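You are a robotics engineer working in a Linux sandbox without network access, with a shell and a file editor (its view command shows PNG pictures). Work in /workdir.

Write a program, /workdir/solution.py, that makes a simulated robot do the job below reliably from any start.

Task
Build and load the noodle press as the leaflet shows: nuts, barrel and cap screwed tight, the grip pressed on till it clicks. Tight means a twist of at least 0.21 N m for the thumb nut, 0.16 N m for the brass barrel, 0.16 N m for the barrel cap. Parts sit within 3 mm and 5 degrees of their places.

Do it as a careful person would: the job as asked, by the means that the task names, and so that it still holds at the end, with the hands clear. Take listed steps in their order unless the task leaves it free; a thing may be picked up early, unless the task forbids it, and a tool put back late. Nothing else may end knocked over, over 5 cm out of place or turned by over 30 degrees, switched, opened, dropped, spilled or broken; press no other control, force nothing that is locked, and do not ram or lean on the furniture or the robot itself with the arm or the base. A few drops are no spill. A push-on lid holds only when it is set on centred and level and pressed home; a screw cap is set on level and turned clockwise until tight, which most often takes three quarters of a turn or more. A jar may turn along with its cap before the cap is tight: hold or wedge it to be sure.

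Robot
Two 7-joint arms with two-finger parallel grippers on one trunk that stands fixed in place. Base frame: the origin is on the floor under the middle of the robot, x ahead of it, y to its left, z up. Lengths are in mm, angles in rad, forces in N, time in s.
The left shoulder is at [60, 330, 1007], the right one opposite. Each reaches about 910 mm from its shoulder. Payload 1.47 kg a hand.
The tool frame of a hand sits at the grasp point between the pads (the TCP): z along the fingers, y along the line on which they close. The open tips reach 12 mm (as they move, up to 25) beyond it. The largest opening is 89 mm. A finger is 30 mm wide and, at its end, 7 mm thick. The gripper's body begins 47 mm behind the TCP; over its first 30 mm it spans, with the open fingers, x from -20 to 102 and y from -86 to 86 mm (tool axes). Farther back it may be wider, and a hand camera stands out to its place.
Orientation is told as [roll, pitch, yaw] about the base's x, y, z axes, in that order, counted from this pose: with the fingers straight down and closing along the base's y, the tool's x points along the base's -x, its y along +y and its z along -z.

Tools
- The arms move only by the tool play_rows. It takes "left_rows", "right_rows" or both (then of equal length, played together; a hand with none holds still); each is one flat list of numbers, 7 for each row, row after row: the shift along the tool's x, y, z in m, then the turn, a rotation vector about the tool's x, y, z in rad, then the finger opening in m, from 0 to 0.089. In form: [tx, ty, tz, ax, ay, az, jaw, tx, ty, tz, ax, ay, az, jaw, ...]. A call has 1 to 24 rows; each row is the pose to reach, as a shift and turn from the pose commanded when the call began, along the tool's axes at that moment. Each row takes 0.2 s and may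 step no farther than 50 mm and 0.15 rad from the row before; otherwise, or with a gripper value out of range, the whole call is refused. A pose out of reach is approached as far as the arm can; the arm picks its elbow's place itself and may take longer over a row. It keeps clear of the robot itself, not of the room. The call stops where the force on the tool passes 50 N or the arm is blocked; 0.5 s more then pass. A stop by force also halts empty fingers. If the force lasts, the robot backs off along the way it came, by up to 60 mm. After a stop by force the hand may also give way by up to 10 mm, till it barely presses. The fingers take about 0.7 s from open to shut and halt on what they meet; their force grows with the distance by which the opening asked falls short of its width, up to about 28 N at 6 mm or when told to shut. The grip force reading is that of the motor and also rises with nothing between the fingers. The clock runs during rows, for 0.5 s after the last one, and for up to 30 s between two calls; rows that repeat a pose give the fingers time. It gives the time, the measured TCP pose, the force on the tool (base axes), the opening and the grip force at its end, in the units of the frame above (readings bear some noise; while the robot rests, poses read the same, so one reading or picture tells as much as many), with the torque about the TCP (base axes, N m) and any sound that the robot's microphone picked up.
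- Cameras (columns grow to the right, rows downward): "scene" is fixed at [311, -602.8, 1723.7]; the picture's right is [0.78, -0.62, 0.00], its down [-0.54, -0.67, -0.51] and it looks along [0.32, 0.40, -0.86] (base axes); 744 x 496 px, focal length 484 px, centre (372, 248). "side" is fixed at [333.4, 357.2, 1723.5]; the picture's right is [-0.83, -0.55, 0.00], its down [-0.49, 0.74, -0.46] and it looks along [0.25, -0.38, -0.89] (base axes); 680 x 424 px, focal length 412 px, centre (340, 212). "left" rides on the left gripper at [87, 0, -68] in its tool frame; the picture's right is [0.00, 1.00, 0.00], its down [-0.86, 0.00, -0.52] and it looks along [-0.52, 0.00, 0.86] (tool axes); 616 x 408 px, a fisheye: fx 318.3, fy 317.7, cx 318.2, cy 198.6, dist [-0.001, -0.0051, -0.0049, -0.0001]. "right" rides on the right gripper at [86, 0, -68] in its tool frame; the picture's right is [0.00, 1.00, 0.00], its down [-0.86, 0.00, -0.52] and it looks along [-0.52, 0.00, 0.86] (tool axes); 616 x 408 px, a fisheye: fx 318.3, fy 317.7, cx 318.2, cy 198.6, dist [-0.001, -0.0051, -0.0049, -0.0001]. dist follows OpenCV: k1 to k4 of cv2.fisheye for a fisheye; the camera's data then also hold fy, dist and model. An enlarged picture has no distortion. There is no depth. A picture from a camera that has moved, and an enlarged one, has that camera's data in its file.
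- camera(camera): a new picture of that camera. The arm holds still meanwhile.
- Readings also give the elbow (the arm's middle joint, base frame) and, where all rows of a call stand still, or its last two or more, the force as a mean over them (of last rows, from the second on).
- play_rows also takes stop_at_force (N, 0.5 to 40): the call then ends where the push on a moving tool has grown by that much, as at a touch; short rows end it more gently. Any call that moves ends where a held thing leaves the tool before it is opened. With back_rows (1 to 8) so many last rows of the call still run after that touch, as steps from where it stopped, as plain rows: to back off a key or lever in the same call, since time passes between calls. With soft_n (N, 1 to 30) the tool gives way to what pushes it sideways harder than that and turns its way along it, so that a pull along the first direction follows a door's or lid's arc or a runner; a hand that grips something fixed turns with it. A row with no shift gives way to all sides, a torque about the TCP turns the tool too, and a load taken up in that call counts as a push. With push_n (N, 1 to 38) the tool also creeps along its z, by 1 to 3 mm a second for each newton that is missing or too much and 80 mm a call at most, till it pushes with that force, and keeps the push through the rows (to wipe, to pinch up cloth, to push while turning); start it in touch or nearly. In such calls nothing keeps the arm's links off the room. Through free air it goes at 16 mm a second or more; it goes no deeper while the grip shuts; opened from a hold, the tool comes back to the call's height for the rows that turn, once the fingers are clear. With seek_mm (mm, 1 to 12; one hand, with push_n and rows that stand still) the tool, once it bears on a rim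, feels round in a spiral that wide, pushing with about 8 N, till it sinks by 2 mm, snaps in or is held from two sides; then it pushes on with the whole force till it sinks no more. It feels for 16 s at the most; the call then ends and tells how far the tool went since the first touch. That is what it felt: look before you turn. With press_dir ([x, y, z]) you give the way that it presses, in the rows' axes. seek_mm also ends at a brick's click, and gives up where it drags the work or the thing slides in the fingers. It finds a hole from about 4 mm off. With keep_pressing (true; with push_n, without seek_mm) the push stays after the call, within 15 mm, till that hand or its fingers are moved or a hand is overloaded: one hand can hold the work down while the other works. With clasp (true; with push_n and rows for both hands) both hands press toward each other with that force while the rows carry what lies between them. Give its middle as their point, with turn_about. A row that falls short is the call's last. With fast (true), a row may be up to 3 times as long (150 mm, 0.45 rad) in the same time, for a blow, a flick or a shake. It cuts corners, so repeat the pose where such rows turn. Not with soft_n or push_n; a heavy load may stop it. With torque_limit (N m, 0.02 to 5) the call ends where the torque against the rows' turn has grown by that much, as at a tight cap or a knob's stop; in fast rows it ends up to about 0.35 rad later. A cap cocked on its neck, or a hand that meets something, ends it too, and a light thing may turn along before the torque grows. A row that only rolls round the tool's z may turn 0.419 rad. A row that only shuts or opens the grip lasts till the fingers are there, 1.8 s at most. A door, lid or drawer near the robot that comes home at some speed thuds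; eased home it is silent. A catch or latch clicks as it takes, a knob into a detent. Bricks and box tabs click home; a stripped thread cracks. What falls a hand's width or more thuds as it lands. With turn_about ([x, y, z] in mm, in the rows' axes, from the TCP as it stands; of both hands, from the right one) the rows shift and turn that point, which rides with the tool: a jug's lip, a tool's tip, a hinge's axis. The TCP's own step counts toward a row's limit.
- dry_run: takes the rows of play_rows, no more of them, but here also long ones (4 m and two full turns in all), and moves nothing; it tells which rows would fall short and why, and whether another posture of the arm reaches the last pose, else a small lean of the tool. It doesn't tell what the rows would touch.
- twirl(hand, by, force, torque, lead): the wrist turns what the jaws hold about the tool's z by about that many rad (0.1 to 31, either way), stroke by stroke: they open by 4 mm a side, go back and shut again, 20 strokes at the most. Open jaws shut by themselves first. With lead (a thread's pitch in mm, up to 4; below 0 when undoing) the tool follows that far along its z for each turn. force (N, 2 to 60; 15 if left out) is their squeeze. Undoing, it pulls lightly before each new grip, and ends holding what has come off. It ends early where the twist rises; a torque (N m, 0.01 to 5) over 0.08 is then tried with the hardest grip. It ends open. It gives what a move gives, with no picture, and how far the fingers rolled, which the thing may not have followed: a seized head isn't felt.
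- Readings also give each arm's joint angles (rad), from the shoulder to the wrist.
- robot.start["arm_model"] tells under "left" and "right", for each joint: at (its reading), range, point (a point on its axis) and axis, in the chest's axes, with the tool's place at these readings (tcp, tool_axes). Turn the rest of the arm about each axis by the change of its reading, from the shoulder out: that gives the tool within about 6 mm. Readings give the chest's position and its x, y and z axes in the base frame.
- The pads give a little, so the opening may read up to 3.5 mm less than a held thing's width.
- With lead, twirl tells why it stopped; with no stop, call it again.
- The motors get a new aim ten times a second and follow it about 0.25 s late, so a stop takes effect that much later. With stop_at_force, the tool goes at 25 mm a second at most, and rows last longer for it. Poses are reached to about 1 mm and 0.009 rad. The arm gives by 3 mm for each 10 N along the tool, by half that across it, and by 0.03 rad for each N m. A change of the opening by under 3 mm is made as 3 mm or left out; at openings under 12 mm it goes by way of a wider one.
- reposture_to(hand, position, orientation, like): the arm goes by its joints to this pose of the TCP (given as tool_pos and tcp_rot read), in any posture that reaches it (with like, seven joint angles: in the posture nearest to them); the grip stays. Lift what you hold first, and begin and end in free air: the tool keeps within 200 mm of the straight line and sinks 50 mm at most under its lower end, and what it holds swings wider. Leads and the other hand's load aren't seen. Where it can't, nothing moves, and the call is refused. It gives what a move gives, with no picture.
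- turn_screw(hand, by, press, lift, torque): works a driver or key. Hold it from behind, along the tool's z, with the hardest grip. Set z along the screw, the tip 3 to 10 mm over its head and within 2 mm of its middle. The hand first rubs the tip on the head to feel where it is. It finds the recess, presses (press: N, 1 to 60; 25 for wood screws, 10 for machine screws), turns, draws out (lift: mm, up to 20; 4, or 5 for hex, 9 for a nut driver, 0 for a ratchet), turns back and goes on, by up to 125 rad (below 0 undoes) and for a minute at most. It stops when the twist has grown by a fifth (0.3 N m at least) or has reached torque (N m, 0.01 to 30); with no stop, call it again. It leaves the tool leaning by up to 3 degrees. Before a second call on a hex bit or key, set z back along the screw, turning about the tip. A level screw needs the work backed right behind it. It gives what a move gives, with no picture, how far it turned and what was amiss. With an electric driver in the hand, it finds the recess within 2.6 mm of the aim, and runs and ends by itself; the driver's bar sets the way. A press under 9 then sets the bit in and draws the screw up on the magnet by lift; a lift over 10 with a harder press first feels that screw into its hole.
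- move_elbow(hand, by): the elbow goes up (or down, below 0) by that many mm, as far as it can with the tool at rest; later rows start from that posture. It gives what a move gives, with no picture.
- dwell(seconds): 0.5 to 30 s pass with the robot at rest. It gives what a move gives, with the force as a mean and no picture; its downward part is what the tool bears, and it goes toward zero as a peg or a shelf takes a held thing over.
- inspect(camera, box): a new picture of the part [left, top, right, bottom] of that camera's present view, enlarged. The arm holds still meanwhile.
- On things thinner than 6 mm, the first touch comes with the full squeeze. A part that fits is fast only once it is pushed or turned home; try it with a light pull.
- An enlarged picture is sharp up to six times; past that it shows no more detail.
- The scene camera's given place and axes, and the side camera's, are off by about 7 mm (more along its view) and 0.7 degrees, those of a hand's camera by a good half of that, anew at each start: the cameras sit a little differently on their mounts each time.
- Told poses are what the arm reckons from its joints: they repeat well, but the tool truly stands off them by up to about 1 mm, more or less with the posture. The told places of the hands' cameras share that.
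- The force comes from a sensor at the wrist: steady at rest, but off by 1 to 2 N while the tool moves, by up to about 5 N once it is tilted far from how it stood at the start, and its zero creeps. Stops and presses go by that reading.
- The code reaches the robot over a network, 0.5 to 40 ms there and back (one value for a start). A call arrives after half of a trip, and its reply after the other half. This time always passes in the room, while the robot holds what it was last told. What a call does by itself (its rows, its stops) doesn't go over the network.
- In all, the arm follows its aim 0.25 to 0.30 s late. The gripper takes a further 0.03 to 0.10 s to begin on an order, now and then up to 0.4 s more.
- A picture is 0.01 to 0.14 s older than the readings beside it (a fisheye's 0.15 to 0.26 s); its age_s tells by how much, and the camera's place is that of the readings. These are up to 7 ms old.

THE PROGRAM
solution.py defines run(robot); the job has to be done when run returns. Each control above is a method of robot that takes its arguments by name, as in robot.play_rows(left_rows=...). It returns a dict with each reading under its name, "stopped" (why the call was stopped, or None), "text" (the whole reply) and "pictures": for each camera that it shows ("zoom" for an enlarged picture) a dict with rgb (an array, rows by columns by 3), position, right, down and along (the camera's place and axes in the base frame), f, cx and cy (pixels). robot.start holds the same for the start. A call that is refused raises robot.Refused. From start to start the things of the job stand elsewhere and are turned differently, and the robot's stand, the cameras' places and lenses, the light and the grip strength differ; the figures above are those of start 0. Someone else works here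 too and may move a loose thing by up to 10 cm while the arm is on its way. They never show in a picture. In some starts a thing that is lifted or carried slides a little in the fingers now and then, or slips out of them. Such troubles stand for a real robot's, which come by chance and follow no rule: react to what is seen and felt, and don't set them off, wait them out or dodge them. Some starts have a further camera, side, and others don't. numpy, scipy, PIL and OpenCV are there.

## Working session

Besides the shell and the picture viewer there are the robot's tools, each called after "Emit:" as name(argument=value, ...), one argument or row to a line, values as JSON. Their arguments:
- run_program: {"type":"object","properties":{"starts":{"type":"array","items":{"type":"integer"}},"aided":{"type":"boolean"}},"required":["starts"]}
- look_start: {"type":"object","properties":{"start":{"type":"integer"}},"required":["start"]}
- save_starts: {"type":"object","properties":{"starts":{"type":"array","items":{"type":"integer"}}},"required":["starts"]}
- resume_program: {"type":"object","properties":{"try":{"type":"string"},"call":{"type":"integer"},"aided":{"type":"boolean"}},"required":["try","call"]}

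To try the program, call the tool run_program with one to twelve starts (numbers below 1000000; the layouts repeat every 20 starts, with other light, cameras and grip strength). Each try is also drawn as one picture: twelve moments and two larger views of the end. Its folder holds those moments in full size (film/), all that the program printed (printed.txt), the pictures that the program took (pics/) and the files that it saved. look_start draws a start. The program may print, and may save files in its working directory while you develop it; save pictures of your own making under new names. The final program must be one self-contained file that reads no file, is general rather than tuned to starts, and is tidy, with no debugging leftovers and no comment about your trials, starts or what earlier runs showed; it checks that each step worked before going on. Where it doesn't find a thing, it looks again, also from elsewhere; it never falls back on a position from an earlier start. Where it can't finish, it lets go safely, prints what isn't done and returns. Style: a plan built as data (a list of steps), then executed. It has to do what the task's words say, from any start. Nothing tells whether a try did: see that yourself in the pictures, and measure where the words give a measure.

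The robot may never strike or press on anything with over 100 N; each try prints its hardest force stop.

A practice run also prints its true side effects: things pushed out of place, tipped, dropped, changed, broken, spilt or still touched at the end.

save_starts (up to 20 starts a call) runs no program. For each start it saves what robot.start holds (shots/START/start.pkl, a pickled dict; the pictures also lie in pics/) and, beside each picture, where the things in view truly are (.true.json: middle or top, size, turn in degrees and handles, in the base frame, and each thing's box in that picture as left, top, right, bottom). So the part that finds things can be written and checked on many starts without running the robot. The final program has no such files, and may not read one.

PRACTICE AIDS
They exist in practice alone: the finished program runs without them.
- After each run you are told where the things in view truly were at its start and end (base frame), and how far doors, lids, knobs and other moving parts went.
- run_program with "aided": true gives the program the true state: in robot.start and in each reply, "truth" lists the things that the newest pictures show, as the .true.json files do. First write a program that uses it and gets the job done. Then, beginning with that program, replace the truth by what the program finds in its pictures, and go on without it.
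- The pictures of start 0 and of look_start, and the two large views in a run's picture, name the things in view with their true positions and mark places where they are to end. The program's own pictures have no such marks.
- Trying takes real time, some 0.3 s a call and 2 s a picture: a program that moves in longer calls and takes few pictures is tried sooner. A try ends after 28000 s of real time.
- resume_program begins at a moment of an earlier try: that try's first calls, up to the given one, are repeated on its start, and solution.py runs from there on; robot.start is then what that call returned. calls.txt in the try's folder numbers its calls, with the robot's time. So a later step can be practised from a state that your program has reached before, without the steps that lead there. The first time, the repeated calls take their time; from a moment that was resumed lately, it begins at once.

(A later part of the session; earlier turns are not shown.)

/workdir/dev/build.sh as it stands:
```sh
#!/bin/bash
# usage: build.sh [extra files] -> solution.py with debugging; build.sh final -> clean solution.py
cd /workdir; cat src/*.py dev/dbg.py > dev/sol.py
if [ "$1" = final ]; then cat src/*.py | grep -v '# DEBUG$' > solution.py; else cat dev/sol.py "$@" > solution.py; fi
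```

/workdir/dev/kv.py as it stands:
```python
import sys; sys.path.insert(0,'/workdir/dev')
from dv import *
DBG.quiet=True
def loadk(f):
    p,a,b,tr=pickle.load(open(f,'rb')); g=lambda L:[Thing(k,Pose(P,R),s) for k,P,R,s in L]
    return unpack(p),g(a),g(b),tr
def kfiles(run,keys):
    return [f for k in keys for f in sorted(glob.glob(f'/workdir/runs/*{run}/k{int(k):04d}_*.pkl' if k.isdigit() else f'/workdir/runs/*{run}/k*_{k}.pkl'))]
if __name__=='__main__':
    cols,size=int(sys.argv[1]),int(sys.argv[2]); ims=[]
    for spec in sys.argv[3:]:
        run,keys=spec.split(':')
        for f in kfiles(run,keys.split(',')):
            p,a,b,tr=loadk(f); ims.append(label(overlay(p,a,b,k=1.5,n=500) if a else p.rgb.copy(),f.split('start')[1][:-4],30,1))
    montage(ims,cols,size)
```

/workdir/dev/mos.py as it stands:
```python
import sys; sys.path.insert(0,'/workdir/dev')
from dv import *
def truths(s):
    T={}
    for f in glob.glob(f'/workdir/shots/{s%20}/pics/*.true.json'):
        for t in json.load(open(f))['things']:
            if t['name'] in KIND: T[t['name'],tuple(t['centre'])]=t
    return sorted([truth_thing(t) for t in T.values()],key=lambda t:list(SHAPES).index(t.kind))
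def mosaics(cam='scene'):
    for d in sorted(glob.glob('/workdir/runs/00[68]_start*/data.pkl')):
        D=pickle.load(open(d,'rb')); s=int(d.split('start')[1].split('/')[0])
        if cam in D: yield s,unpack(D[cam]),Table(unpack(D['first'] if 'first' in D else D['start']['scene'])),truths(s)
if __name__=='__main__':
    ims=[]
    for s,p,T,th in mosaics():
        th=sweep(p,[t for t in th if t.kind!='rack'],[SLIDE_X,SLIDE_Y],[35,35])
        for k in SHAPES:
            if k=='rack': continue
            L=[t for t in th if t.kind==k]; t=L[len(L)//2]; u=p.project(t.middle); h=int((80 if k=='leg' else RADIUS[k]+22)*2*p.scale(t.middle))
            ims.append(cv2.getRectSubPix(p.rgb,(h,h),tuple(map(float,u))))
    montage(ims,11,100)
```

```bash
cd /workdir; dev/build.sh; python -c "import solution"; cd dev; OMP_NUM_THREADS=1 timeout 500 python plan.py 0 1 2 3 4 5 6 7 8 9 10 11 12 13 14 15 16 17 18 19; df -h /workdir | tail -1
```

```text
/dev/vda        252G   11G   72G  13% /Traceback (most recent call last):
  File "/workdir/dev/plan.py", line 31, in <module>
    arm,seat=B.fetch(st); t=arm.held; arm.held=None; t.pose=S.base.pose@seat; S.press.append(t)
             ~~~~~~~^^^^
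  File "/workdir/dev/sol.py", line 1863, in fetch
    self.relocate(thing, self.make_feasible(thing, partial(remedy, scene, self.arms, thing)))
                         ~~~~~~~~~~~~~~~~~~^^^^^^^^^^^^^^^^^^^^^^^^^^^^^^^^^^^^^^^^^^^^^^^^^
  File "/workdir/dev/sol.py", line 1874, in make_feasible
    if self.hover(arm, thing.middle):
       ~~~~~~~~~~^^^^^^^^^^^^^^^^^^^
  File "/workdir/dev/sol.py", line 1457, in hover
    self.travel(arm, pose, OPEN)
    ~~~~~~~~~~~^^^^^^^^^^^^^^^^^
  File "/workdir/dev/plan.py", line 17, in travel
    L=sys._getframe(1).f_locals; raise StopIteration(L['distance']*L['course'],L['cost'])
                                                     ~^^^^^^^^^^^^
KeyError: "local variable ''distance'' is not defined"
```

Emit:
run_program(
  starts=[140,142,145,148,150,155,156,157,158,159],
  aided=true,
)

```text
start 140: the program ran to its end; ended at 1849 s after 894 calls; force stops 0; side effects: none; picture: runs/037_start140/film.png
truly, at the start (base frame, mm): press base middle [675.0, -100.0, 799.0], turned -90.0 degrees; catching cup middle [770.0, -299.0, 756.0], turned -97.0 degrees; press yoke middle [666.0, 112.0, 750.0], turned 128.0 degrees; press leg middle [578.0, 302.0, 787.0], turned -98.0 degrees; press leg middle [627.0, 295.0, 787.0], turned -98.0 degrees; press leg middle [677.0, 288.0, 787.0], turned -98.0 degrees; noodle die middle [574.0, -296.0, 748.0], turned -30.0 degrees; dough roll middle [657.0, -289.0, 757.0], turned -127.0 degrees; press plunger middle [650.0, -458.0, 783.0], turned 67.0 degrees; thumb nut middle [810.0, 49.0, 748.0], turned -130.0 degrees; thumb nut middle [523.0, 173.0, 748.0], turned -12.0 degrees; thumb nut middle [828.0, 130.0, 748.0], turned 9.0 degrees; brass barrel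 middle [538.0, -526.0, 767.0], turned -42.0 degrees; barrel cap middle [656.0, -368.0, 748.0], turned -159.0 degrees; plunger grip middle [886.0, -314.0, 755.0], turned -43.0 degrees
truly, at the end (base frame, mm): press base middle [674.0, -101.0, 799.0], turned -93.0 degrees; catching cup middle [674.0, -100.0, 772.0], turned -157.0 degrees; press yoke middle [666.0, -85.0, 841.0], turned 27.0 degrees; press leg middle [641.0, -37.0, 793.0], turned -141.0 degrees; press leg middle [635.0, -162.0, 793.0], turned -105.0 degrees; press leg middle [746.0, -105.0, 793.0], turned -94.0 degrees; press plunger middle [674.0, -101.0, 939.0], turned 97.0 degrees; thumb nut middle [635.0, -162.0, 852.0], turned -164.0 degrees; thumb nut middle [641.0, -37.0, 852.0], turned -44.0 degrees; thumb nut middle [746.0, -105.0, 852.0], turned -22.0 degrees; brass barrel middle [674.0, -101.0, 882.0], turned -124.0 degrees; barrel cap middle [674.0, -101.0, 923.0], turned -139.0 degrees; plunger grip middle [886.0, -314.0, 755.0], turned -43.0 degrees; green cruet middle [140.0, -860.0, 797.0], turned -180.0 degrees
trouble: the left arm did not arrive: stopped in row 6 (left hand): the held thing left the tool; the commanded pose is now the measured one
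trouble: the left arm did not arrive: stopped in row 6 (left hand): the held thing left the tool; the commanded pose is now the measured one
trouble: the cap slipped out of the fingers
trouble: the cap is not where it was
trouble: the cap is not where it was
trouble: the cap is not where it was
trouble: the cap is not where it was
trouble: the cap is not where it was
trouble: the cap is not where it was
trouble: the cap is not where it was
Stopped because the cap is not where it was. Not done: cap, grip.

start 142: the program ran to its end; ended at 1179 s after 551 calls; force stops 0; side effects: press nut2 on the floor; picture: runs/037_start142/film.png
truly, at the start (base frame, mm): press base middle [675.0, -150.0, 799.0], turned -90.0 degrees; catching cup middle [794.0, -339.0, 756.0], turned -130.0 degrees; press yoke middle [703.0, 67.0, 750.0], turned -81.0 degrees; press leg middle [616.0, 245.0, 787.0], turned -80.0 degrees; press leg middle [665.0, 253.0, 787.0], turned -80.0 degrees; press leg middle [714.0, 262.0, 787.0], turned -80.0 degrees; noodle die middle [543.0, -101.0, 748.0], turned -107.0 degrees; dough roll middle [789.0, -450.0, 757.0], turned -126.0 degrees; press plunger middle [534.0, -304.0, 783.0], turned 137.0 degrees; thumb nut middle [549.0, 51.0, 748.0], turned -28.0 degrees; thumb nut middle [544.0, 109.0, 748.0], turned 155.0 degrees; thumb nut middle [517.0, 251.0, 748.0], turned -116.0 degrees; brass barrel middle [602.0, -467.0, 767.0], turned 11.0 degrees; barrel cap middle [826.0, -140.0, 748.0], turned -158.0 degrees; plunger grip middle [649.0, -596.0, 755.0], turned 130.0 degrees; peg board middle [665.0, 253.0, 754.0], turned -80.0 degrees
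truly, at the end (base frame, mm): press base middle [668.0, -168.0, 799.0], turned -88.0 degrees; catching cup middle [667.0, -170.0, 772.0], turned -66.0 degrees; press yoke middle [686.0, -168.0, 841.0], turned -88.0 degrees; press leg middle [629.0, -107.0, 793.0], turned -104.0 degrees; press leg middle [634.0, -232.0, 793.0], turned -148.0 degrees; press leg middle [739.0, -166.0, 793.0], turned -147.0 degrees; noodle die middle [543.0, -101.0, 748.0], turned -107.0 degrees; dough roll middle [789.0, -450.0, 757.0], turned -126.0 degrees; press plunger middle [534.0, -304.0, 783.0], turned 137.0 degrees; thumb nut middle [629.0, -107.0, 852.0], turned -77.0 degrees; thumb nut middle [634.0, -232.0, 852.0], turned 107.0 degrees; brass barrel middle [602.0, -467.0, 767.0], turned 11.0 degrees; barrel cap middle [581.0, -709.0, 748.0], turned -125.0 degrees; plunger grip middle [649.0, -596.0, 755.0], turned 130.0 degrees; green cruet middle [140.0, -910.0, 797.0], turned -180.0 degrees
trouble: the right arm did not arrive: stopped in row 15 (right hand): the held thing left the tool; the commanded pose is now the measured one
trouble: the nut is not where it was
trouble: the nut is not where it was
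trouble: the nut is not where it was
trouble: the nut is not where it was
trouble: the nut is not where it was
trouble: the nut is not where it was
trouble: the nut is not where it was
Stopped because the nut is not where it was. Not done: nut, die, barrel, dough, plunger, cap, grip.

start 145: the program ran to its end; ended at 1387 s after 791 calls; force stops 0; side effects: none; picture: runs/037_start145/film.png
truly, at the start (base frame, mm): press base middle [675.0, -100.0, 799.0], turned -90.0 degrees; catching cup middle [869.0, -216.0, 756.0], turned 14.0 degrees; press yoke middle [755.0, 103.0, 750.0], turned -105.0 degrees; press leg middle [649.0, 268.0, 787.0], turned -106.0 degrees; press leg middle [697.0, 254.0, 787.0], turned -106.0 degrees; press leg middle [745.0, 241.0, 787.0], turned -106.0 degrees; noodle die middle [666.0, -354.0, 748.0], turned -168.0 degrees; dough roll middle [825.0, -49.0, 757.0], turned 39.0 degrees; press plunger middle [538.0, -161.0, 783.0], turned -18.0 degrees; thumb nut middle [600.0, -348.0, 748.0], turned 76.0 degrees; thumb nut middle [589.0, 58.0, 748.0], turned 37.0 degrees; thumb nut middle [546.0, 258.0, 748.0], turned -162.0 degrees; brass barrel middle [624.0, -440.0, 767.0], turned 14.0 degrees; barrel cap middle [789.0, -435.0, 748.0], turned -120.0 degrees; plunger grip middle [634.0, -236.0, 755.0], turned -13.0 degrees
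truly, at the end (base frame, mm): press base middle [674.0, -102.0, 799.0], turned -92.0 degrees; catching cup middle [674.0, -103.0, 772.0], turned 23.0 degrees; press yoke middle [692.0, -103.0, 841.0], turned -93.0 degrees; press leg middle [640.0, -39.0, 793.0], turned -134.0 degrees; press leg middle [636.0, -163.0, 793.0], turned -147.0 degrees; press leg middle [746.0, -105.0, 793.0], turned -102.0 degrees; noodle die middle [674.0, -102.0, 852.0], turned -168.0 degrees; dough roll middle [676.0, -103.0, 878.0], turned 110.0 degrees; press plunger middle [674.0, -102.0, 939.0], turned 3.0 degrees; thumb nut middle [746.0, -105.0, 852.0], turned 83.0 degrees; thumb nut middle [640.0, -39.0, 852.0], turned 19.0 degrees; thumb nut middle [636.0, -163.0, 852.0], turned 143.0 degrees; brass barrel middle [674.0, -102.0, 882.0], turned 168.0 degrees; barrel cap middle [674.0, -102.0, 918.0], turned 95.0 degrees; plunger grip middle [674.0, -102.0, 986.0], turned -40.0 degrees; green cruet middle [140.0, -860.0, 797.0], turned -180.0 degrees

start 148: the program ran to its end; ended at 1404 s after 810 calls; force stops 0; side effects: none; picture: runs/037_start148/film.png
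truly, at the start (base frame, mm): press base middle [675.0, -150.0, 799.0], turned -90.0 degrees; catching cup middle [865.0, -168.0, 756.0], turned 13.0 degrees; press yoke middle [698.0, 58.0, 750.0], turned -138.0 degrees; press leg middle [618.0, 233.0, 787.0], turned -106.0 degrees; press leg middle [666.0, 220.0, 787.0], turned -106.0 degrees; press leg middle [714.0, 206.0, 787.0], turned -106.0 degrees; noodle die middle [565.0, -329.0, 748.0], turned -130.0 degrees; dough roll middle [889.0, -281.0, 757.0], turned 161.0 degrees; press plunger middle [543.0, -534.0, 783.0], turned -85.0 degrees; thumb nut middle [529.0, -226.0, 748.0], turned -148.0 degrees; thumb nut middle [531.0, 34.0, 748.0], turned 40.0 degrees; thumb nut middle [868.0, -79.0, 748.0], turned 75.0 degrees; brass barrel middle [639.0, -443.0, 767.0], turned 70.0 degrees; barrel cap middle [805.0, -550.0, 748.0], turned 84.0 degrees; plunger grip middle [730.0, -367.0, 755.0], turned -36.0 degrees
truly, at the end (base frame, mm): press base middle [674.0, -150.0, 799.0], turned -91.0 degrees; catching cup middle [674.0, -151.0, 772.0], turned -6.0 degrees; press yoke middle [693.0, -150.0, 841.0], turned -91.0 degrees; press leg middle [640.0, -87.0, 793.0], turned -132.0 degrees; press leg middle [637.0, -211.0, 793.0], turned -113.0 degrees; press leg middle [747.0, -152.0, 793.0], turned -96.0 degrees; noodle die middle [675.0, -150.0, 852.0], turned -119.0 degrees; dough roll middle [674.0, -152.0, 878.0], turned -171.0 degrees; press plunger middle [675.0, -150.0, 939.0], turned -31.0 degrees; thumb nut middle [640.0, -86.0, 852.0], turned -171.0 degrees; thumb nut middle [637.0, -211.0, 852.0], turned 0.0 degrees; thumb nut middle [746.0, -151.0, 852.0], turned 113.0 degrees; brass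 barrel middle [675.0, -150.0, 882.0], turned 170.0 degrees; barrel cap middle [675.0, -150.0, 918.0], turned -59.0 degrees; plunger grip middle [675.0, -150.0, 986.0], turned -3.0 degrees; green cruet middle [140.0, -910.0, 797.0], turned -180.0 degrees

start 150: the program ran to its end; ended at 1333 s after 776 calls; force stops 0; side effects: none; picture: runs/037_start150/film.png
truly, at the start (base frame, mm): press base middle [675.0, -150.0, 799.0], turned -90.0 degrees; catching cup middle [731.0, -474.0, 756.0], turned 20.0 degrees; press yoke middle [730.0, 79.0, 750.0], turned -145.0 degrees; press leg middle [645.0, 254.0, 787.0], turned -89.0 degrees; press leg middle [695.0, 254.0, 787.0], turned -89.0 degrees; press leg middle [745.0, 255.0, 787.0], turned -89.0 degrees; noodle die middle [858.0, -104.0, 748.0], turned -14.0 degrees; dough roll middle [568.0, -468.0, 757.0], turned -162.0 degrees; press plunger middle [850.0, -292.0, 783.0], turned -172.0 degrees; thumb nut middle [585.0, 78.0, 748.0], turned -117.0 degrees; thumb nut middle [517.0, 72.0, 748.0], turned 117.0 degrees; thumb nut middle [531.0, -11.0, 748.0], turned 28.0 degrees; brass barrel middle [761.0, -308.0, 767.0], turned -70.0 degrees; barrel cap middle [652.0, -352.0, 748.0], turned 101.0 degrees; plunger grip middle [579.0, -573.0, 755.0], turned -131.0 degrees
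truly, at the end (base frame, mm): press base middle [675.0, -151.0, 799.0], turned -91.0 degrees; catching cup middle [674.0, -152.0, 772.0], turned 82.0 degrees; press yoke middle [665.0, -167.0, 841.0], turned 149.0 degrees; press leg middle [639.0, -89.0, 793.0], turned -120.0 degrees; press leg middle [638.0, -213.0, 793.0], turned -151.0 degrees; press leg middle [747.0, -152.0, 793.0], turned -91.0 degrees; noodle die middle [675.0, -152.0, 852.0], turned 48.0 degrees; dough roll middle [673.0, -153.0, 878.0], turned -127.0 degrees; press plunger middle [674.0, -152.0, 939.0], turned -159.0 degrees; thumb nut middle [747.0, -152.0, 852.0], turned -158.0 degrees; thumb nut middle [639.0, -88.0, 852.0], turned 79.0 degrees; thumb nut middle [638.0, -213.0, 852.0], turned -15.0 degrees; brass barrel middle [675.0, -152.0, 882.0], turned 103.0 degrees; barrel cap middle [675.0, -152.0, 918.0], turned -46.0 degrees; plunger grip middle [674.0, -152.0, 986.0], turned -90.0 degrees; green cruet middle [140.0, -910.0, 797.0], turned -180.0 degrees

start 155: the program ran to its end; ended at 1429 s after 885 calls; force stops 0; side effects: none; picture: runs/037_start155/film.png
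truly, at the start (base frame, mm): press base middle [704.0, -59.0, 799.0], turned -3.0 degrees; catching cup middle [781.0, -230.0, 756.0], turned 173.0 degrees; press yoke middle [809.0, 166.0, 750.0], turned 104.0 degrees; press leg middle [685.0, 374.0, 787.0], turned -118.0 degrees; press leg middle [729.0, 350.0, 787.0], turned -118.0 degrees; press leg middle [773.0, 327.0, 787.0], turned -118.0 degrees; noodle die middle [517.0, -402.0, 748.0], turned 178.0 degrees; dough roll middle [555.0, -171.0, 757.0], turned -167.0 degrees; press plunger middle [618.0, -458.0, 783.0], turned -32.0 degrees; thumb nut middle [630.0, 173.0, 748.0], turned -41.0 degrees; thumb nut middle [538.0, 119.0, 748.0], turned -118.0 degrees; thumb nut middle [690.0, 98.0, 748.0], turned 76.0 degrees; brass barrel middle [670.0, -274.0, 767.0], turned -105.0 degrees; barrel cap middle [890.0, -396.0, 748.0], turned 10.0 degrees; plunger grip middle [530.0, -94.0, 755.0], turned 121.0 degrees
truly, at the end (base frame, mm): press base middle [704.0, -60.0, 799.0], turned -4.0 degrees; catching cup middle [704.0, -60.0, 772.0], turned -168.0 degrees; press yoke middle [688.0, -68.0, 841.0], turned 116.0 degrees; press leg middle [640.0, -92.0, 793.0], turned -154.0 degrees; press leg middle [709.0, 12.0, 793.0], turned -114.0 degrees; press leg middle [764.0, -100.0, 793.0], turned -123.0 degrees; noodle die middle [704.0, -60.0, 852.0], turned -153.0 degrees; dough roll middle [706.0, -58.0, 878.0], turned -161.0 degrees; press plunger middle [704.0, -60.0, 939.0], turned 6.0 degrees; thumb nut middle [709.0, 12.0, 852.0], turned -62.0 degrees; thumb nut middle [640.0, -92.0, 852.0], turned -148.0 degrees; thumb nut middle [764.0, -100.0, 852.0], turned 76.0 degrees; brass barrel middle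 [704.0, -60.0, 882.0], turned -112.0 degrees; barrel cap middle [585.0, -445.0, 748.0], turned 55.0 degrees; plunger grip middle [530.0, -94.0, 755.0], turned 121.0 degrees
trouble: play_rows was refused: row 1 steps farther than a row can; nothing moved
trouble: play_rows was refused: row 1 steps farther than a row can; nothing moved
trouble: play_rows was refused: row 1 steps farther than a row can; nothing moved
trouble: play_rows was refused: row 1 steps farther than a row can; nothing moved
trouble: play_rows was refused: row 1 steps farther than a row can; nothing moved
trouble: play_rows was refused: row 1 steps farther than a row can; nothing moved
trouble: play_rows was refused: row 1 steps farther than a row can; nothing moved
trouble: play_rows was refused: row 1 steps farther than a row can; nothing moved
Stopped because play_rows was refused: row 1 steps farther than a row can; nothing moved. Not done: cap, grip.
The right hand is not clear, because the right arm did not arrive: it fell short.

start 156: the program ran to its end; ended at 1382 s after 769 calls; force stops 0; side effects: none; picture: runs/037_start156/film.png
truly, at the start (base frame, mm): press base middle [631.0, -40.0, 799.0], turned -91.0 degrees; catching cup middle [834.0, -201.0, 756.0], turned -179.0 degrees; press yoke middle [708.0, 166.0, 750.0], turned -76.0 degrees; press leg middle [625.0, 305.0, 787.0], turned -90.0 degrees; press leg middle [675.0, 305.0, 787.0], turned -90.0 degrees; press leg middle [725.0, 305.0, 787.0], turned -90.0 degrees; noodle die middle [724.0, -262.0, 748.0], turned 101.0 degrees; dough roll middle [592.0, -439.0, 757.0], turned -75.0 degrees; press plunger middle [846.0, -42.0, 783.0], turned -58.0 degrees; thumb nut middle [572.0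, 193.0, 748.0], turned -78.0 degrees; thumb nut middle [846.0, 201.0, 748.0], turned -46.0 degrees; thumb nut middle [554.0, 353.0, 748.0], turned -57.0 degrees; brass barrel middle [733.0, -393.0, 767.0], turned -33.0 degrees; barrel cap middle [594.0, -300.0, 748.0], turned 67.0 degrees; plunger grip middle [707.0, -179.0, 755.0], turned 165.0 degrees; peg board middle [675.0, 305.0, 754.0], turned -90.0 degrees
truly, at the end (base frame, mm): press base middle [630.0, -39.0, 799.0], turned -91.0 degrees; catching cup middle [633.0, -39.0, 772.0], turned -17.0 degrees; press yoke middle [648.0, -40.0, 841.0], turned -92.0 degrees; press leg middle [595.0, 24.0, 793.0], turned -121.0 degrees; press leg middle [594.0, -100.0, 793.0], turned -121.0 degrees; press leg middle [703.0, -40.0, 793.0], turned -121.0 degrees; noodle die middle [631.0, -39.0, 852.0], turned 123.0 degrees; dough roll middle [631.0, -38.0, 878.0], turned -32.0 degrees; press plunger middle [630.0, -39.0, 939.0], turned -46.0 degrees; thumb nut middle [596.0, 24.0, 852.0], turned -111.0 degrees; thumb nut middle [702.0, -40.0, 852.0], turned -76.0 degrees; thumb nut middle [593.0, -101.0, 852.0], turned -113.0 degrees; brass barrel middle [630.0, -39.0, 882.0], turned 106.0 degrees; barrel cap middle [630.0, -39.0, 918.0], turned -84.0 degrees; plunger grip middle [630.0, -39.0, 986.0], turned 177.0 degrees; green cruet middle [140.0, -810.0, 797.0], turned -180.0 degrees
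trouble: the right arm did not arrive: stopped in row 6 (right hand): the held thing left the tool; the commanded pose is now the measured one

start 157: the program ran to its end; ended at 1221 s after 709 calls; force stops 0; side effects: none; picture: runs/037_start157/film.png
truly, at the start (base frame, mm): press base middle [477.0, -507.0, 799.0], turned -138.0 degrees; catching cup middle [608.0, -611.0, 756.0], turned 139.0 degrees; press yoke middle [663.0, -354.0, 750.0], turned -84.0 degrees; press leg middle [741.0, -168.0, 787.0], turned -155.0 degrees; press leg middle [762.0, -214.0, 787.0], turned -155.0 degrees; press leg middle [783.0, -259.0, 787.0], turned -155.0 degrees; noodle die middle [332.0, -626.0, 748.0], turned -155.0 degrees; dough roll middle [271.0, -701.0, 757.0], turned -19.0 degrees; press plunger middle [360.0, -431.0, 783.0], turned -49.0 degrees; thumb nut middle [505.0, -311.0, 748.0], turned -8.0 degrees; thumb nut middle [572.0, -243.0, 748.0], turned -12.0 degrees; thumb nut middle [624.0, -197.0, 748.0], turned 44.0 degrees; brass barrel middle [152.0, -777.0, 767.0], turned 34.0 degrees; barrel cap middle [503.0, -713.0, 748.0], turned -24.0 degrees; plunger grip middle [236.0, -634.0, 755.0], turned 48.0 degrees
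truly, at the end (base frame, mm): press base middle [472.0, -483.0, 799.0], turned -139.0 degrees; catching cup middle [472.0, -483.0, 772.0], turned -68.0 degrees; press yoke middle [484.0, -497.0, 841.0], turned -139.0 degrees; press leg middle [519.0, -537.0, 793.0], turned -135.0 degrees; press leg middle [401.0, -496.0, 793.0], turned -137.0 degrees; press leg middle [496.0, -415.0, 793.0], turned -178.0 degrees; noodle die middle [473.0, -483.0, 852.0], turned -131.0 degrees; dough roll middle [473.0, -482.0, 878.0], turned 24.0 degrees; press plunger middle [472.0, -483.0, 939.0], turned -15.0 degrees; thumb nut middle [519.0, -537.0, 852.0], turned -47.0 degrees; thumb nut middle [402.0, -496.0, 852.0], turned -63.0 degrees; thumb nut middle [496.0, -415.0, 852.0], turned 3.0 degrees; brass barrel middle [472.0, -483.0, 882.0], turned 124.0 degrees; barrel cap middle [472.0, -483.0, 918.0], turned -126.0 degrees; plunger grip middle [472.0, -483.0, 986.0], turned 91.0 degrees
trouble: the press did not slide far enough
trouble: the press did not slide far enough
trouble: the press did not slide far enough

start 158: the program ran to its end; ended at 1419 s after 803 calls; force stops 0; side effects: none; picture: runs/037_start158/film.png
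truly, at the start (base frame, mm): press base middle [676.0, -99.0, 799.0], turned -94.0 degrees; catching cup middle [722.0, -482.0, 756.0], turned 39.0 degrees; press yoke middle [676.0, 107.0, 750.0], turned -86.0 degrees; press leg middle [656.0, 251.0, 787.0], turned -72.0 degrees; press leg middle [703.0, 267.0, 787.0], turned -72.0 degrees; press leg middle [751.0, 282.0, 787.0], turned -72.0 degrees; noodle die middle [569.0, -248.0, 748.0], turned 130.0 degrees; dough roll middle [803.0, -238.0, 757.0], turned -179.0 degrees; press plunger middle [668.0, -385.0, 783.0], turned -180.0 degrees; thumb nut middle [854.0, 10.0, 748.0], turned -112.0 degrees; thumb nut middle [533.0, -91.0, 748.0], turned 42.0 degrees; thumb nut middle [511.0, 282.0, 748.0], turned 129.0 degrees; brass barrel middle [550.0, -408.0, 767.0], turned -140.0 degrees; barrel cap middle [855.0, -375.0, 748.0], turned -137.0 degrees; plunger grip middle [711.0, -282.0, 755.0], turned -54.0 degrees
truly, at the end (base frame, mm): press base middle [678.0, -106.0, 799.0], turned -101.0 degrees; catching cup middle [678.0, -105.0, 772.0], turned 91.0 degrees; press yoke middle [695.0, -110.0, 841.0], turned -100.0 degrees; press leg middle [654.0, -38.0, 793.0], turned -103.0 degrees; press leg middle [631.0, -161.0, 793.0], turned -111.0 degrees; press leg middle [748.0, -119.0, 793.0], turned -79.0 degrees; noodle die middle [677.0, -106.0, 852.0], turned 133.0 degrees; dough roll middle [677.0, -105.0, 878.0], turned -170.0 degrees; press plunger middle [677.0, -106.0, 939.0], turned -159.0 degrees; thumb nut middle [631.0, -161.0, 852.0], turned -103.0 degrees; thumb nut middle [654.0, -38.0, 852.0], turned 54.0 degrees; thumb nut middle [748.0, -120.0, 852.0], turned 73.0 degrees; brass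 barrel middle [677.0, -106.0, 882.0], turned -118.0 degrees; barrel cap middle [677.0, -106.0, 918.0], turned 37.0 degrees; plunger grip middle [677.0, -106.0, 986.0], turned -40.0 degrees; green cruet middle [140.0, -860.0, 797.0], turned -180.0 degrees

start 159: the program ran to its end; ended at 1401 s after 800 calls; force stops 0; side effects: none; picture: runs/037_start159/film.png
truly, at the start (base frame, mm): press base middle [677.0, -149.0, 799.0], turned -89.0 degrees; catching cup middle [872.0, -284.0, 756.0], turned 23.0 degrees; press yoke middle [732.0, 94.0, 750.0], turned -175.0 degrees; press leg middle [578.0, 229.0, 787.0], turned -64.0 degrees; press leg middle [622.0, 251.0, 787.0], turned -64.0 degrees; press leg middle [667.0, 273.0, 787.0], turned -64.0 degrees; noodle die middle [531.0, -52.0, 748.0], turned -137.0 degrees; dough roll middle [880.0, -107.0, 757.0], turned -111.0 degrees; press plunger middle [686.0, -475.0, 783.0], turned -174.0 degrees; thumb nut middle [788.0, -19.0, 748.0], turned -141.0 degrees; thumb nut middle [536.0, 28.0, 748.0], turned -158.0 degrees; thumb nut middle [572.0, 104.0, 748.0], turned 140.0 degrees; brass barrel middle [634.0, -559.0, 767.0], turned 39.0 degrees; barrel cap middle [565.0, -296.0, 748.0], turned 133.0 degrees; plunger grip middle [643.0, -316.0, 755.0], turned -92.0 degrees
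truly, at the end (base frame, mm): press base middle [676.0, -149.0, 799.0], turned -90.0 degrees; catching cup middle [676.0, -150.0, 772.0], turned 36.0 degrees; press yoke middle [668.0, -165.0, 841.0], turned 151.0 degrees; press leg middle [640.0, -87.0, 793.0], turned -103.0 degrees; press leg middle [641.0, -211.0, 793.0], turned -140.0 degrees; press leg middle [749.0, -149.0, 793.0], turned -54.0 degrees; noodle die middle [677.0, -149.0, 852.0], turned -154.0 degrees; dough roll middle [677.0, -150.0, 878.0], turned -154.0 degrees; press plunger middle [676.0, -150.0, 939.0], turned -141.0 degrees; thumb nut middle [748.0, -149.0, 852.0], turned -155.0 degrees; thumb nut middle [640.0, -212.0, 852.0], turned 153.0 degrees; thumb nut middle [640.0, -87.0, 852.0], turned 111.0 degrees; brass barrel middle [677.0, -149.0, 882.0], turned -105.0 degrees; barrel cap middle [677.0, -149.0, 918.0], turned -33.0 degrees; plunger grip middle [676.0, -150.0, 986.0], turned -58.0 degrees; green cruet middle [140.0, -910.0, 797.0], turned -180.0 degrees
```

```bash
cd /workdir; L=runs/037_start140/log.txt; n=$(grep -n "==== step 12" $L | cut -d: -f1); sed -n "$n,\$p" $L | grep -v "update\|travel" | cut -c1-190 | head -42; echo; L=runs/037_start155/log.txt; n=$(grep -n "==== step 12" $L | cut -d: -f1); sed -n "$n,\$p" $L | grep -v "update" | cut -c1-220 | head -12
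```

```text
[673 1200s] ==== step 12
[673 1200s] pick cap right cost 14 swing, tilt [0. 0.]
[676 1205s]   measure cap [ 0. -0.] 0.79 (belief-truth [ 0.6 -0.2  0. ] z[740.0, 756.0] yaw -159.0 tilt 0)
[678 1209s]   measure cap [-0.4  0.2] 0.66 (belief-truth [ 0.3 -0.1  0. ] z[740.0, 756.0] yaw -159.0 tilt 0)
[680 1212s]   grasp cap gap 51.7 grip 27.6 force [-1.   0.7  5.6] off [ 0.72 -0.32 -2.52]
[682 1214s]   hold cap gap 51.7 (belief-truth [-1.  -0.9  0.1] z[772.0, 788.0] yaw -162.0 tilt 0)
[686 1222s]   press [-0.26 -0.25] 0.55 -92.8 (belief-truth [ 1.1 -0.2 -0. ] z[740.0, 858.0] yaw -93.0 tilt 0)
[687 1222s]   host tip [-0.87 -0.23] 0.46
[688 1222s]   hold cap gap 51.7 (belief-truth [ 0.1 -1.6  0.4] z[1007.0, 1023.0] yaw -141.0 tilt 0)
[692 1233s]    > play_rows stopped in row 19 (right hand): the held thing left the tool; the commanded pose is now the measured one
[692 1233s] TROUBLE the cap slipped out of the fingers
[698 1246s]    > reposture_to 
[706 1246s] found cap
[712 1246s] found cap [473. -48. 768.] 90 0.45
[715 1275s]   gone cap
[715 1275s] TROUBLE the cap is not where it was
[726 1288s] found cap
[732 1288s] found cap
[735 1316s] found cap [ 474. -408.  768.] 90 0.56
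[737 1332s]   gone cap
[737 1332s] TROUBLE the cap is not where it was
[747 1341s] found cap
[753 1341s] found cap
[755 1366s] found cap
[757 1374s] found cap
[759 1379s] found cap
[761 1384s] found cap [570. 278. 775.] 67 0.49
[764 1400s]   gone cap
[764 1400s] TROUBLE the cap is not where it was
[774 1415s] found cap
[780 1415s] found cap
[782 1440s] found cap
[784 1450s] found cap
[786 1463s] found cap
[788 1476s] found cap [844. 387. 768.] 90 0.70
[790 1489s]   gone cap
[790 1489s] TROUBLE the cap is not where it was
[801 1499s] found cap
[807 1499s] found cap
[810 1528s] found cap
[812 1542s] found cap
[814 1554s] found cap

[678 1125s] ==== step 12
[679 1130s]   travel right [ 765. -386.  890.] joints [-0.08  1.08  0.01  0.6  -0.01  1.46 -0.  ] off [ 0.8  0.2 -0.2]
[680 1130s] pick cap right cost 92 swing, tilt [41. 55.]
[682 1139s]    > move_elbow 
[682 1139s]   travel right [ 879. -404.  868.] joints [-0.48  1.14  0.57  1.01  0.54  0.51 -1.4 ] off [ 0.1 -0.7  0.8]
[684 1139s]   measure cap [0.1 0.5] 0.86 (belief-truth [-0.3  0.9  0. ] z[740.0, 756.0] yaw 10.0 tilt 0)
[685 1144s]   travel right [ 879. -403.  787.] joints [-0.47  1.32  0.61  0.93  0.53  0.47 -1.51] off [-0.7  0.1 -0.4]
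[686 1144s]   measure cap [ 0.1 -0.6] 0.89 (belief-truth [-0.1  0.3  0. ] z[740.0, 756.0] yaw 10.0 tilt 0)
[688 1147s]   grasp cap gap 55.2 grip 27.7 force [ 1.2 -0.3  0.3] off [-0.38  0.28  0.46]
[690 1149s]   hold cap gap 55.2 (belief-truth [ 0.1 -0.9 -0.4] z[776.0, 792.0] yaw 10.0 tilt 0)
[692 1155s]    > move_elbow 
[692 1155s]   travel right [ 533. -463.  863.] joints [ 0.04  0.59  0.22  2.1   1.66 -1.06 -0.56] off [-0.   0.9  0.6]
```

```bash
cd /workdir; L=runs/037_start155/log.txt; n=$(grep -n "==== step 12" $L | cut -d: -f1); sed -n "$n,\$p" $L | grep -v "update" | cut -c1-240 | sed -n '13,22p;$p' ; tail -4 $L | cut -c1-300; grep -h "grasp cap" runs/03[07]*/log.txt | cut -c1-120; cd dev; OMP_NUM_THREADS=1 python kv.py 4 350 037_start140:682,688 037_start145:hold | tail -1; OMP_NUM_THREADS=1 python kv.py 3 400 037_start140:682,688,715
```

```text
[695 1157s]   hold cap gap 55.2 (belief-truth [-0.4  0.7 -0.4] z[770.0, 786.0] yaw -92.0 tilt 0)
[696 1161s]   lower: above 4.4 aside [ 0.16 -0.86] push [0.  0.1 0.4] False
[697 1163s]   lower: above -0.3 aside [0.26 0.24] push [0.  0.  2.1] True
[699 1166s] pick cap right cost 24 swing, tilt [-40.  10.]
[701 1171s]    > move_elbow 
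[701 1171s]   travel right [ 538. -474.  870.] joints [-0.58  0.64  0.56  1.52  2.59 -1.01 -2.  ] off [-0.2 -0.2 -0. ]
[703 1171s]   measure cap [-0.2  0.1] 0.8 (belief-truth [-0.5  0.   0. ] z[740.0, 756.0] yaw -92.0 tilt 0)
[705 1174s]    > move_elbow 
[705 1174s]   travel right [ 538. -474.  784.] joints [-0.46  0.73  0.39  1.6   2.59 -0.8  -1.94] off [-0.   0.5 -0.5]
[706 1174s]   measure cap [0.3 0.4] 0.87 (belief-truth [-0.2  0.5  0. ] z[740.0, 756.0] yaw -92.0 tilt 0)
[877 1429s]   missed [   0.6  -453.78   34.9 ] [ 0.06  0.17 -0.66] None [ 1.4  0.1 -0.2]
[872 1417s]   hold cap gap 55.9 (belief-truth [-0.4  0.5  0.2] z[770.0, 786.0] yaw 55.0 tilt 0)
[873 1421s]   lower: above 3.9 aside [ 0.33 -0.63] push [-0.1  0.1  0.2] False
[874 1423s]   lower: above 0.1 aside [0.13 0.07] push [ 0.   0.  -0.2] True
[877 1429s]   missed [   0.6  -453.78   34.9 ] [ 0.06  0.17 -0.66] None [ 1.4  0.1 -0.2]
[577 1037s]   grasp cap gap 54.7 grip 27.2 force [0.3 1.5 5.1] off [ 0.48 -0.14 -0.62]
[655 1142s]   grasp cap gap 54.9 grip 27.9 force [-0.3  1.6  0.7] off [ 0.34  0.25 -0.22]
[675 1214s]   grasp cap gap 55.1 grip 27.7 force [-1.5 -0.6  1.2] off [-0.35  0.29 -0.03]
[660 1164s]   grasp cap gap 54.9 grip 27.2 force [ 0.  -0.1 -0.5] off [ 0.25 -0.35 -0.22]
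[666 1180s]   grasp cap gap 56.0 grip 28.1 force [ 0.6 -0.1 -0.4] off [0.17 0.12 0.27]
[683 1220s]   grasp cap gap 56.1 grip 27.8 force [ 0.6 -0.4 -0.3] off [0.75 0.07 0.28]
[715 1301s]   grasp cap gap 52.1 grip 27.7 force [0.1 0.3 6.1] off [ 2.97  0.34 -3.61]
[734 1330s]   grasp cap gap 51.5 grip 27.4 force [0.9 0.4 4.3] off [ 1.26  0.39 -2.78]
[627 1144s]   grasp cap gap 56.1 grip 27.2 force [0.1 0.1 0.1] off [ 0.02 -0.2  -0.12]
[637 1140s]   grasp cap gap 51.6 grip 27.7 force [-0.3 -1.3  3.4] off [ 0.99  0.46 -2.62]
[680 1212s]   grasp cap gap 51.7 grip 27.6 force [-1.   0.7  5.6] off [ 0.72 -0.32 -2.52]
[45 116s]   grasp cap gap 56.0 grip 27.5 force [ 0.5  0.2 -0.3] off [ 0.3  -0.11 -0.29]
[680 1198s]   grasp cap gap 51.5 grip 27.6 force [0.3 0.4 2.9] off [ 0.84  0.21 -2.15]
[706 1216s]   grasp cap gap 54.8 grip 27.7 force [-1.  -0.1  0. ] off [-0.1  -0.09  0.65]
[655 1131s]   grasp cap gap 54.4 grip 28.0 force [0.4 0.4 0. ] off [-0.19  0.07 -0.32]
[688 1147s]   grasp cap gap 55.2 grip 27.7 force [ 1.2 -0.3  0.3] off [-0.38  0.28  0.46]
[708 1177s]   grasp cap gap 55.2 grip 28.2 force [ 1.7  0.  -0.5] off [ 0.51 -0.52 -0.18]
[731 1211s]   grasp cap gap 55.9 grip 27.6 force [ 1.4  0.2 -0.5] off [ 0.58 -0.41  0.03]
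[753 1243s]   grasp cap gap 51.6 grip 28.0 force [-0.2 -0.5  5. ] off [ 1.09 -0.2  -2.42]
[775 1275s]   grasp cap gap 52.1 grip 27.3 force [ 0.  -0.4  3.2] off [ 0.61 -0.26 -2.3 ]
[797 1308s]   grasp cap gap 53.3 grip 27.9 force [1.7 0.8 2.4] off [ 0.75 -0.53 -1.56]
[819 1340s]   grasp cap gap 51.6 grip 27.4 force [ 1.  -0.7  5. ] off [ 1.7   0.71 -2.82]
[841 1372s]   grasp cap gap 55.9 grip 28.0 force [ 1.3  1.  -0.1] off [-0.91 -0.03 -0.43]
[863 1404s]   grasp cap gap 55.9 grip 28.2 force [ 1.9  0.4 -0.3] off [-0.15 -0.1  -0.1 ]
[660 1196s]   grasp cap gap 52.8 grip 27.3 force [ 0.7 -1.   3.7] off [ 0.98  0.17 -1.82]
[599 1019s]   grasp cap gap 51.6 grip 27.5 force [ 1.  -1.7  3.6] off [ 0.6  -0.49 -2.62]
[668 1192s]   grasp cap gap 54.7 grip 28.5 force [-1.  -1.3 -0.7] off [-0.03 -0.12  0.05]
[685 1220s]   grasp cap gap 54.7 grip 27.8 force [-0.2 -0.2 -1.3] off [ 0.25  0.03 -0.42]
[693 1214s]   grasp cap gap 55.6 grip 27.7 force [0.4 0.1 0.2] off [ 0.55  0.17 -0.12]
```

View /tmp/a.png

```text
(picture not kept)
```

```bash
cd /workdir; grep -n "slide press\|pushed\|TROUBLE\|> play" runs/037_start157/log.txt | cut -c1-200 | head -16; echo; grep "  press \|==== \|tight after\|stuck\|sought" runs/037_start158/log.txt | sed -E 's/\(belief-truth.*yaw/yaw/' | cut -c1-90 | awk '/====/{s=$0} /press/{ if($(NF-2)!=y){print s, $0}; y=$(NF-2)}'; echo; grep "confirm cup\|rests at" runs/037_start156/log.txt | head -3 | cut -c1-170; echo; grep -B8 -A3 "left the tool" runs/037_start142/log.txt | grep -v update| cut -c1-180 | head -12; grep "found nut \[" runs/037_start142/log.txt; grep -h "stroke" runs/037_start145/log.txt | tail -5 | cut -c1-130
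```

```text
27:[29 51s] slide press 24 [ 8.8  32.84  0.  ]
29:[32 66s]   pushed [ 2.51 13.62  1.12] [-0.4  0.3  0.1]
37:[35 71s] TROUBLE the press did not slide far enough
38:[36 74s] slide press 16 [11.   19.05  0.  ]
40:[39 82s]   pushed [ 7.22 10.79  0.72] [ -7.9 -13.    1.3]
46:[42 88s] TROUBLE the press did not slide far enough
47:[43 90s] slide press 23 [-16.   0.   0.]
50:[47 98s]   pushed [-8.94  0.9   3.52] [13.7  1.  -2.1]
57:[50 102s] TROUBLE the press did not slide far enough
225:[244 426s]    > play_rows stopped in row 4 (right hand): the torque grew by the amount asked; the commanded pose is now the measured one
226:[251 432s]    > play_rows stopped in row 4 (right hand): the torque grew by the amount asked; the commanded pose is now the measured one
267:[319 578s]    > play_rows stopped in row 8 (right hand): the torque grew by the amount asked; the commanded pose is now the measured one
304:[393 724s]    > play_rows stopped in row 5 (right hand): the torque grew by the amount asked; the commanded pose is now the measured one
370:[498 890s]    > play_rows stopped in row 8 (right hand): the torque grew by the amount asked; the commanded pose is now the measured one
464:[637 1103s]    > play_rows stopped in row 8 (right hand): the torque grew by the amount asked; the commanded pose is now the measured one
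505:[697 1191s]    > play_rows heard: snap

[30 71s] ==== step 0 [42 103s]   press [-0.08  0.09] 0.69 -94.0 yaw -94.0 tilt 0)
[266 504s] ==== step 6 [373 688s]   press [-0.22 -1.32] 0.51 -95.4 yaw -95.0 tilt 0)
[503 935s] ==== step 9 [577 1065s]   press [ 2.26 -5.57] 0.55 -99.7 yaw -100.0 tilt 0)
[659 1173s] ==== step 12 [736 1316s]   press [ 0.64 -0.81] 0.6 -100.4 yaw -101.0 tilt 0)

[68 146s]   rests at [ 0.98  0.1  16.  ] short -0.0
[72 150s]   confirm cup [1.83 0.32] 0.74 (belief-truth [-2.   0.4 -0.4] z[756.0, 787.0] yaw -17.0 tilt 0)
[118 229s]   rests at [-36.14  62.25  16.  ] short 0.0

[366 694s]   travel right [516. 249. 869.] joints [ 0.78  0.98  0.26  0.91 -0.24  1.1   0.1 ] off [ 1.7 -0.2 -0.6]
[368 694s]   measure nut [ 0.1 -0.4] 0.73 (belief-truth [-0.3 -0.4  0. ] z[740.0, 756.0] yaw -116.0 tilt 0)
[369 696s]   travel right [516. 249. 789.] joints [ 0.77  1.06  0.24  1.   -0.26  0.93  0.11] off [-0.3  0.3 -0.6]
[370 696s]   measure nut [-0.2 -0. ] 0.78 (belief-truth [-0.4 -0.4  0. ] z[740.0, 756.0] yaw -116.0 tilt 0)
[372 699s]   grasp nut gap 29.0 grip 28.0 force [ 1.1  0.3 -0.5] off [-0.08  0.1  -0.64]
[374 701s]   hold nut gap 29.0 (belief-truth [-0.6 -0.8 -0.4] z[775.0, 791.0] yaw -115.0 tilt 0)
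[375 705s]    > play_rows heard: thud | stopped in row 15 (right hand): the held thing left the tool; the commanded pose is now the measured one
[375 705s]   missed [   7.4  -163.9    42.74] [ 0.04  0.   -0.22] stopped in row 15 (right hand): the held thing left the tool; the commanded pose is now the measured one [ 1.1  0.
[375 705s] TROUBLE the right arm did not arrive: stopped in row 15 (right hand): the held thing left the tool; the commanded pose is now the measured one
[376 706s]    > play_rows heard: thud
[381 718s]    > reposture_to 
[389 718s] found nut
[14 21s] found nut [544.  58. 748.] 0 0.81 [539. 117. 748.] 0 0.77 [513. 259. 748.] 0 0.73
[400 746s] found nut [ 555. -270.  755.] 90 0.62
[424 821s] found nut [ 478. -547.  748.] 0 0.47
[436 851s] found nut [ 474. -660.  755.] 90 0.45
[458 901s] found nut [ 544. -875.  755.] 90 0.48
[480 950s] found nut [517. 286. 755.] 90 0.58
[508 1032s] found nut [480. 162. 748.] 0 0.46
[541 1127s] found nut [480.  43. 748.] 0 0.53
[588 1063s]   stroke 9.8 gap 48.3 push [-2.6 -2.2  0.6] [-4.1 -4.7  0.6] twist 0.03 []
[593 1079s]   stroke 14.7 gap 48.8 push [-4.5 -3.8  1.5] [ 3.7 -3.5  0.2] twist 0.03 []
[707 1248s]   stroke 4.9 gap 51.5 push [ 1.6 -0.3  2.7] [-2.9 -2.3  3.9] twist 0.03 []
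[711 1260s]   stroke 9.8 gap 55.2 push [-2.5 -2.1  0.7] [-1.1 -2.6  0.4] twist 0.02 []
[716 1276s]   stroke 14.7 gap 56.0 push [-0.1  0.   0. ] [-2.3 -2.7  0.6] twist 0.03 []
```

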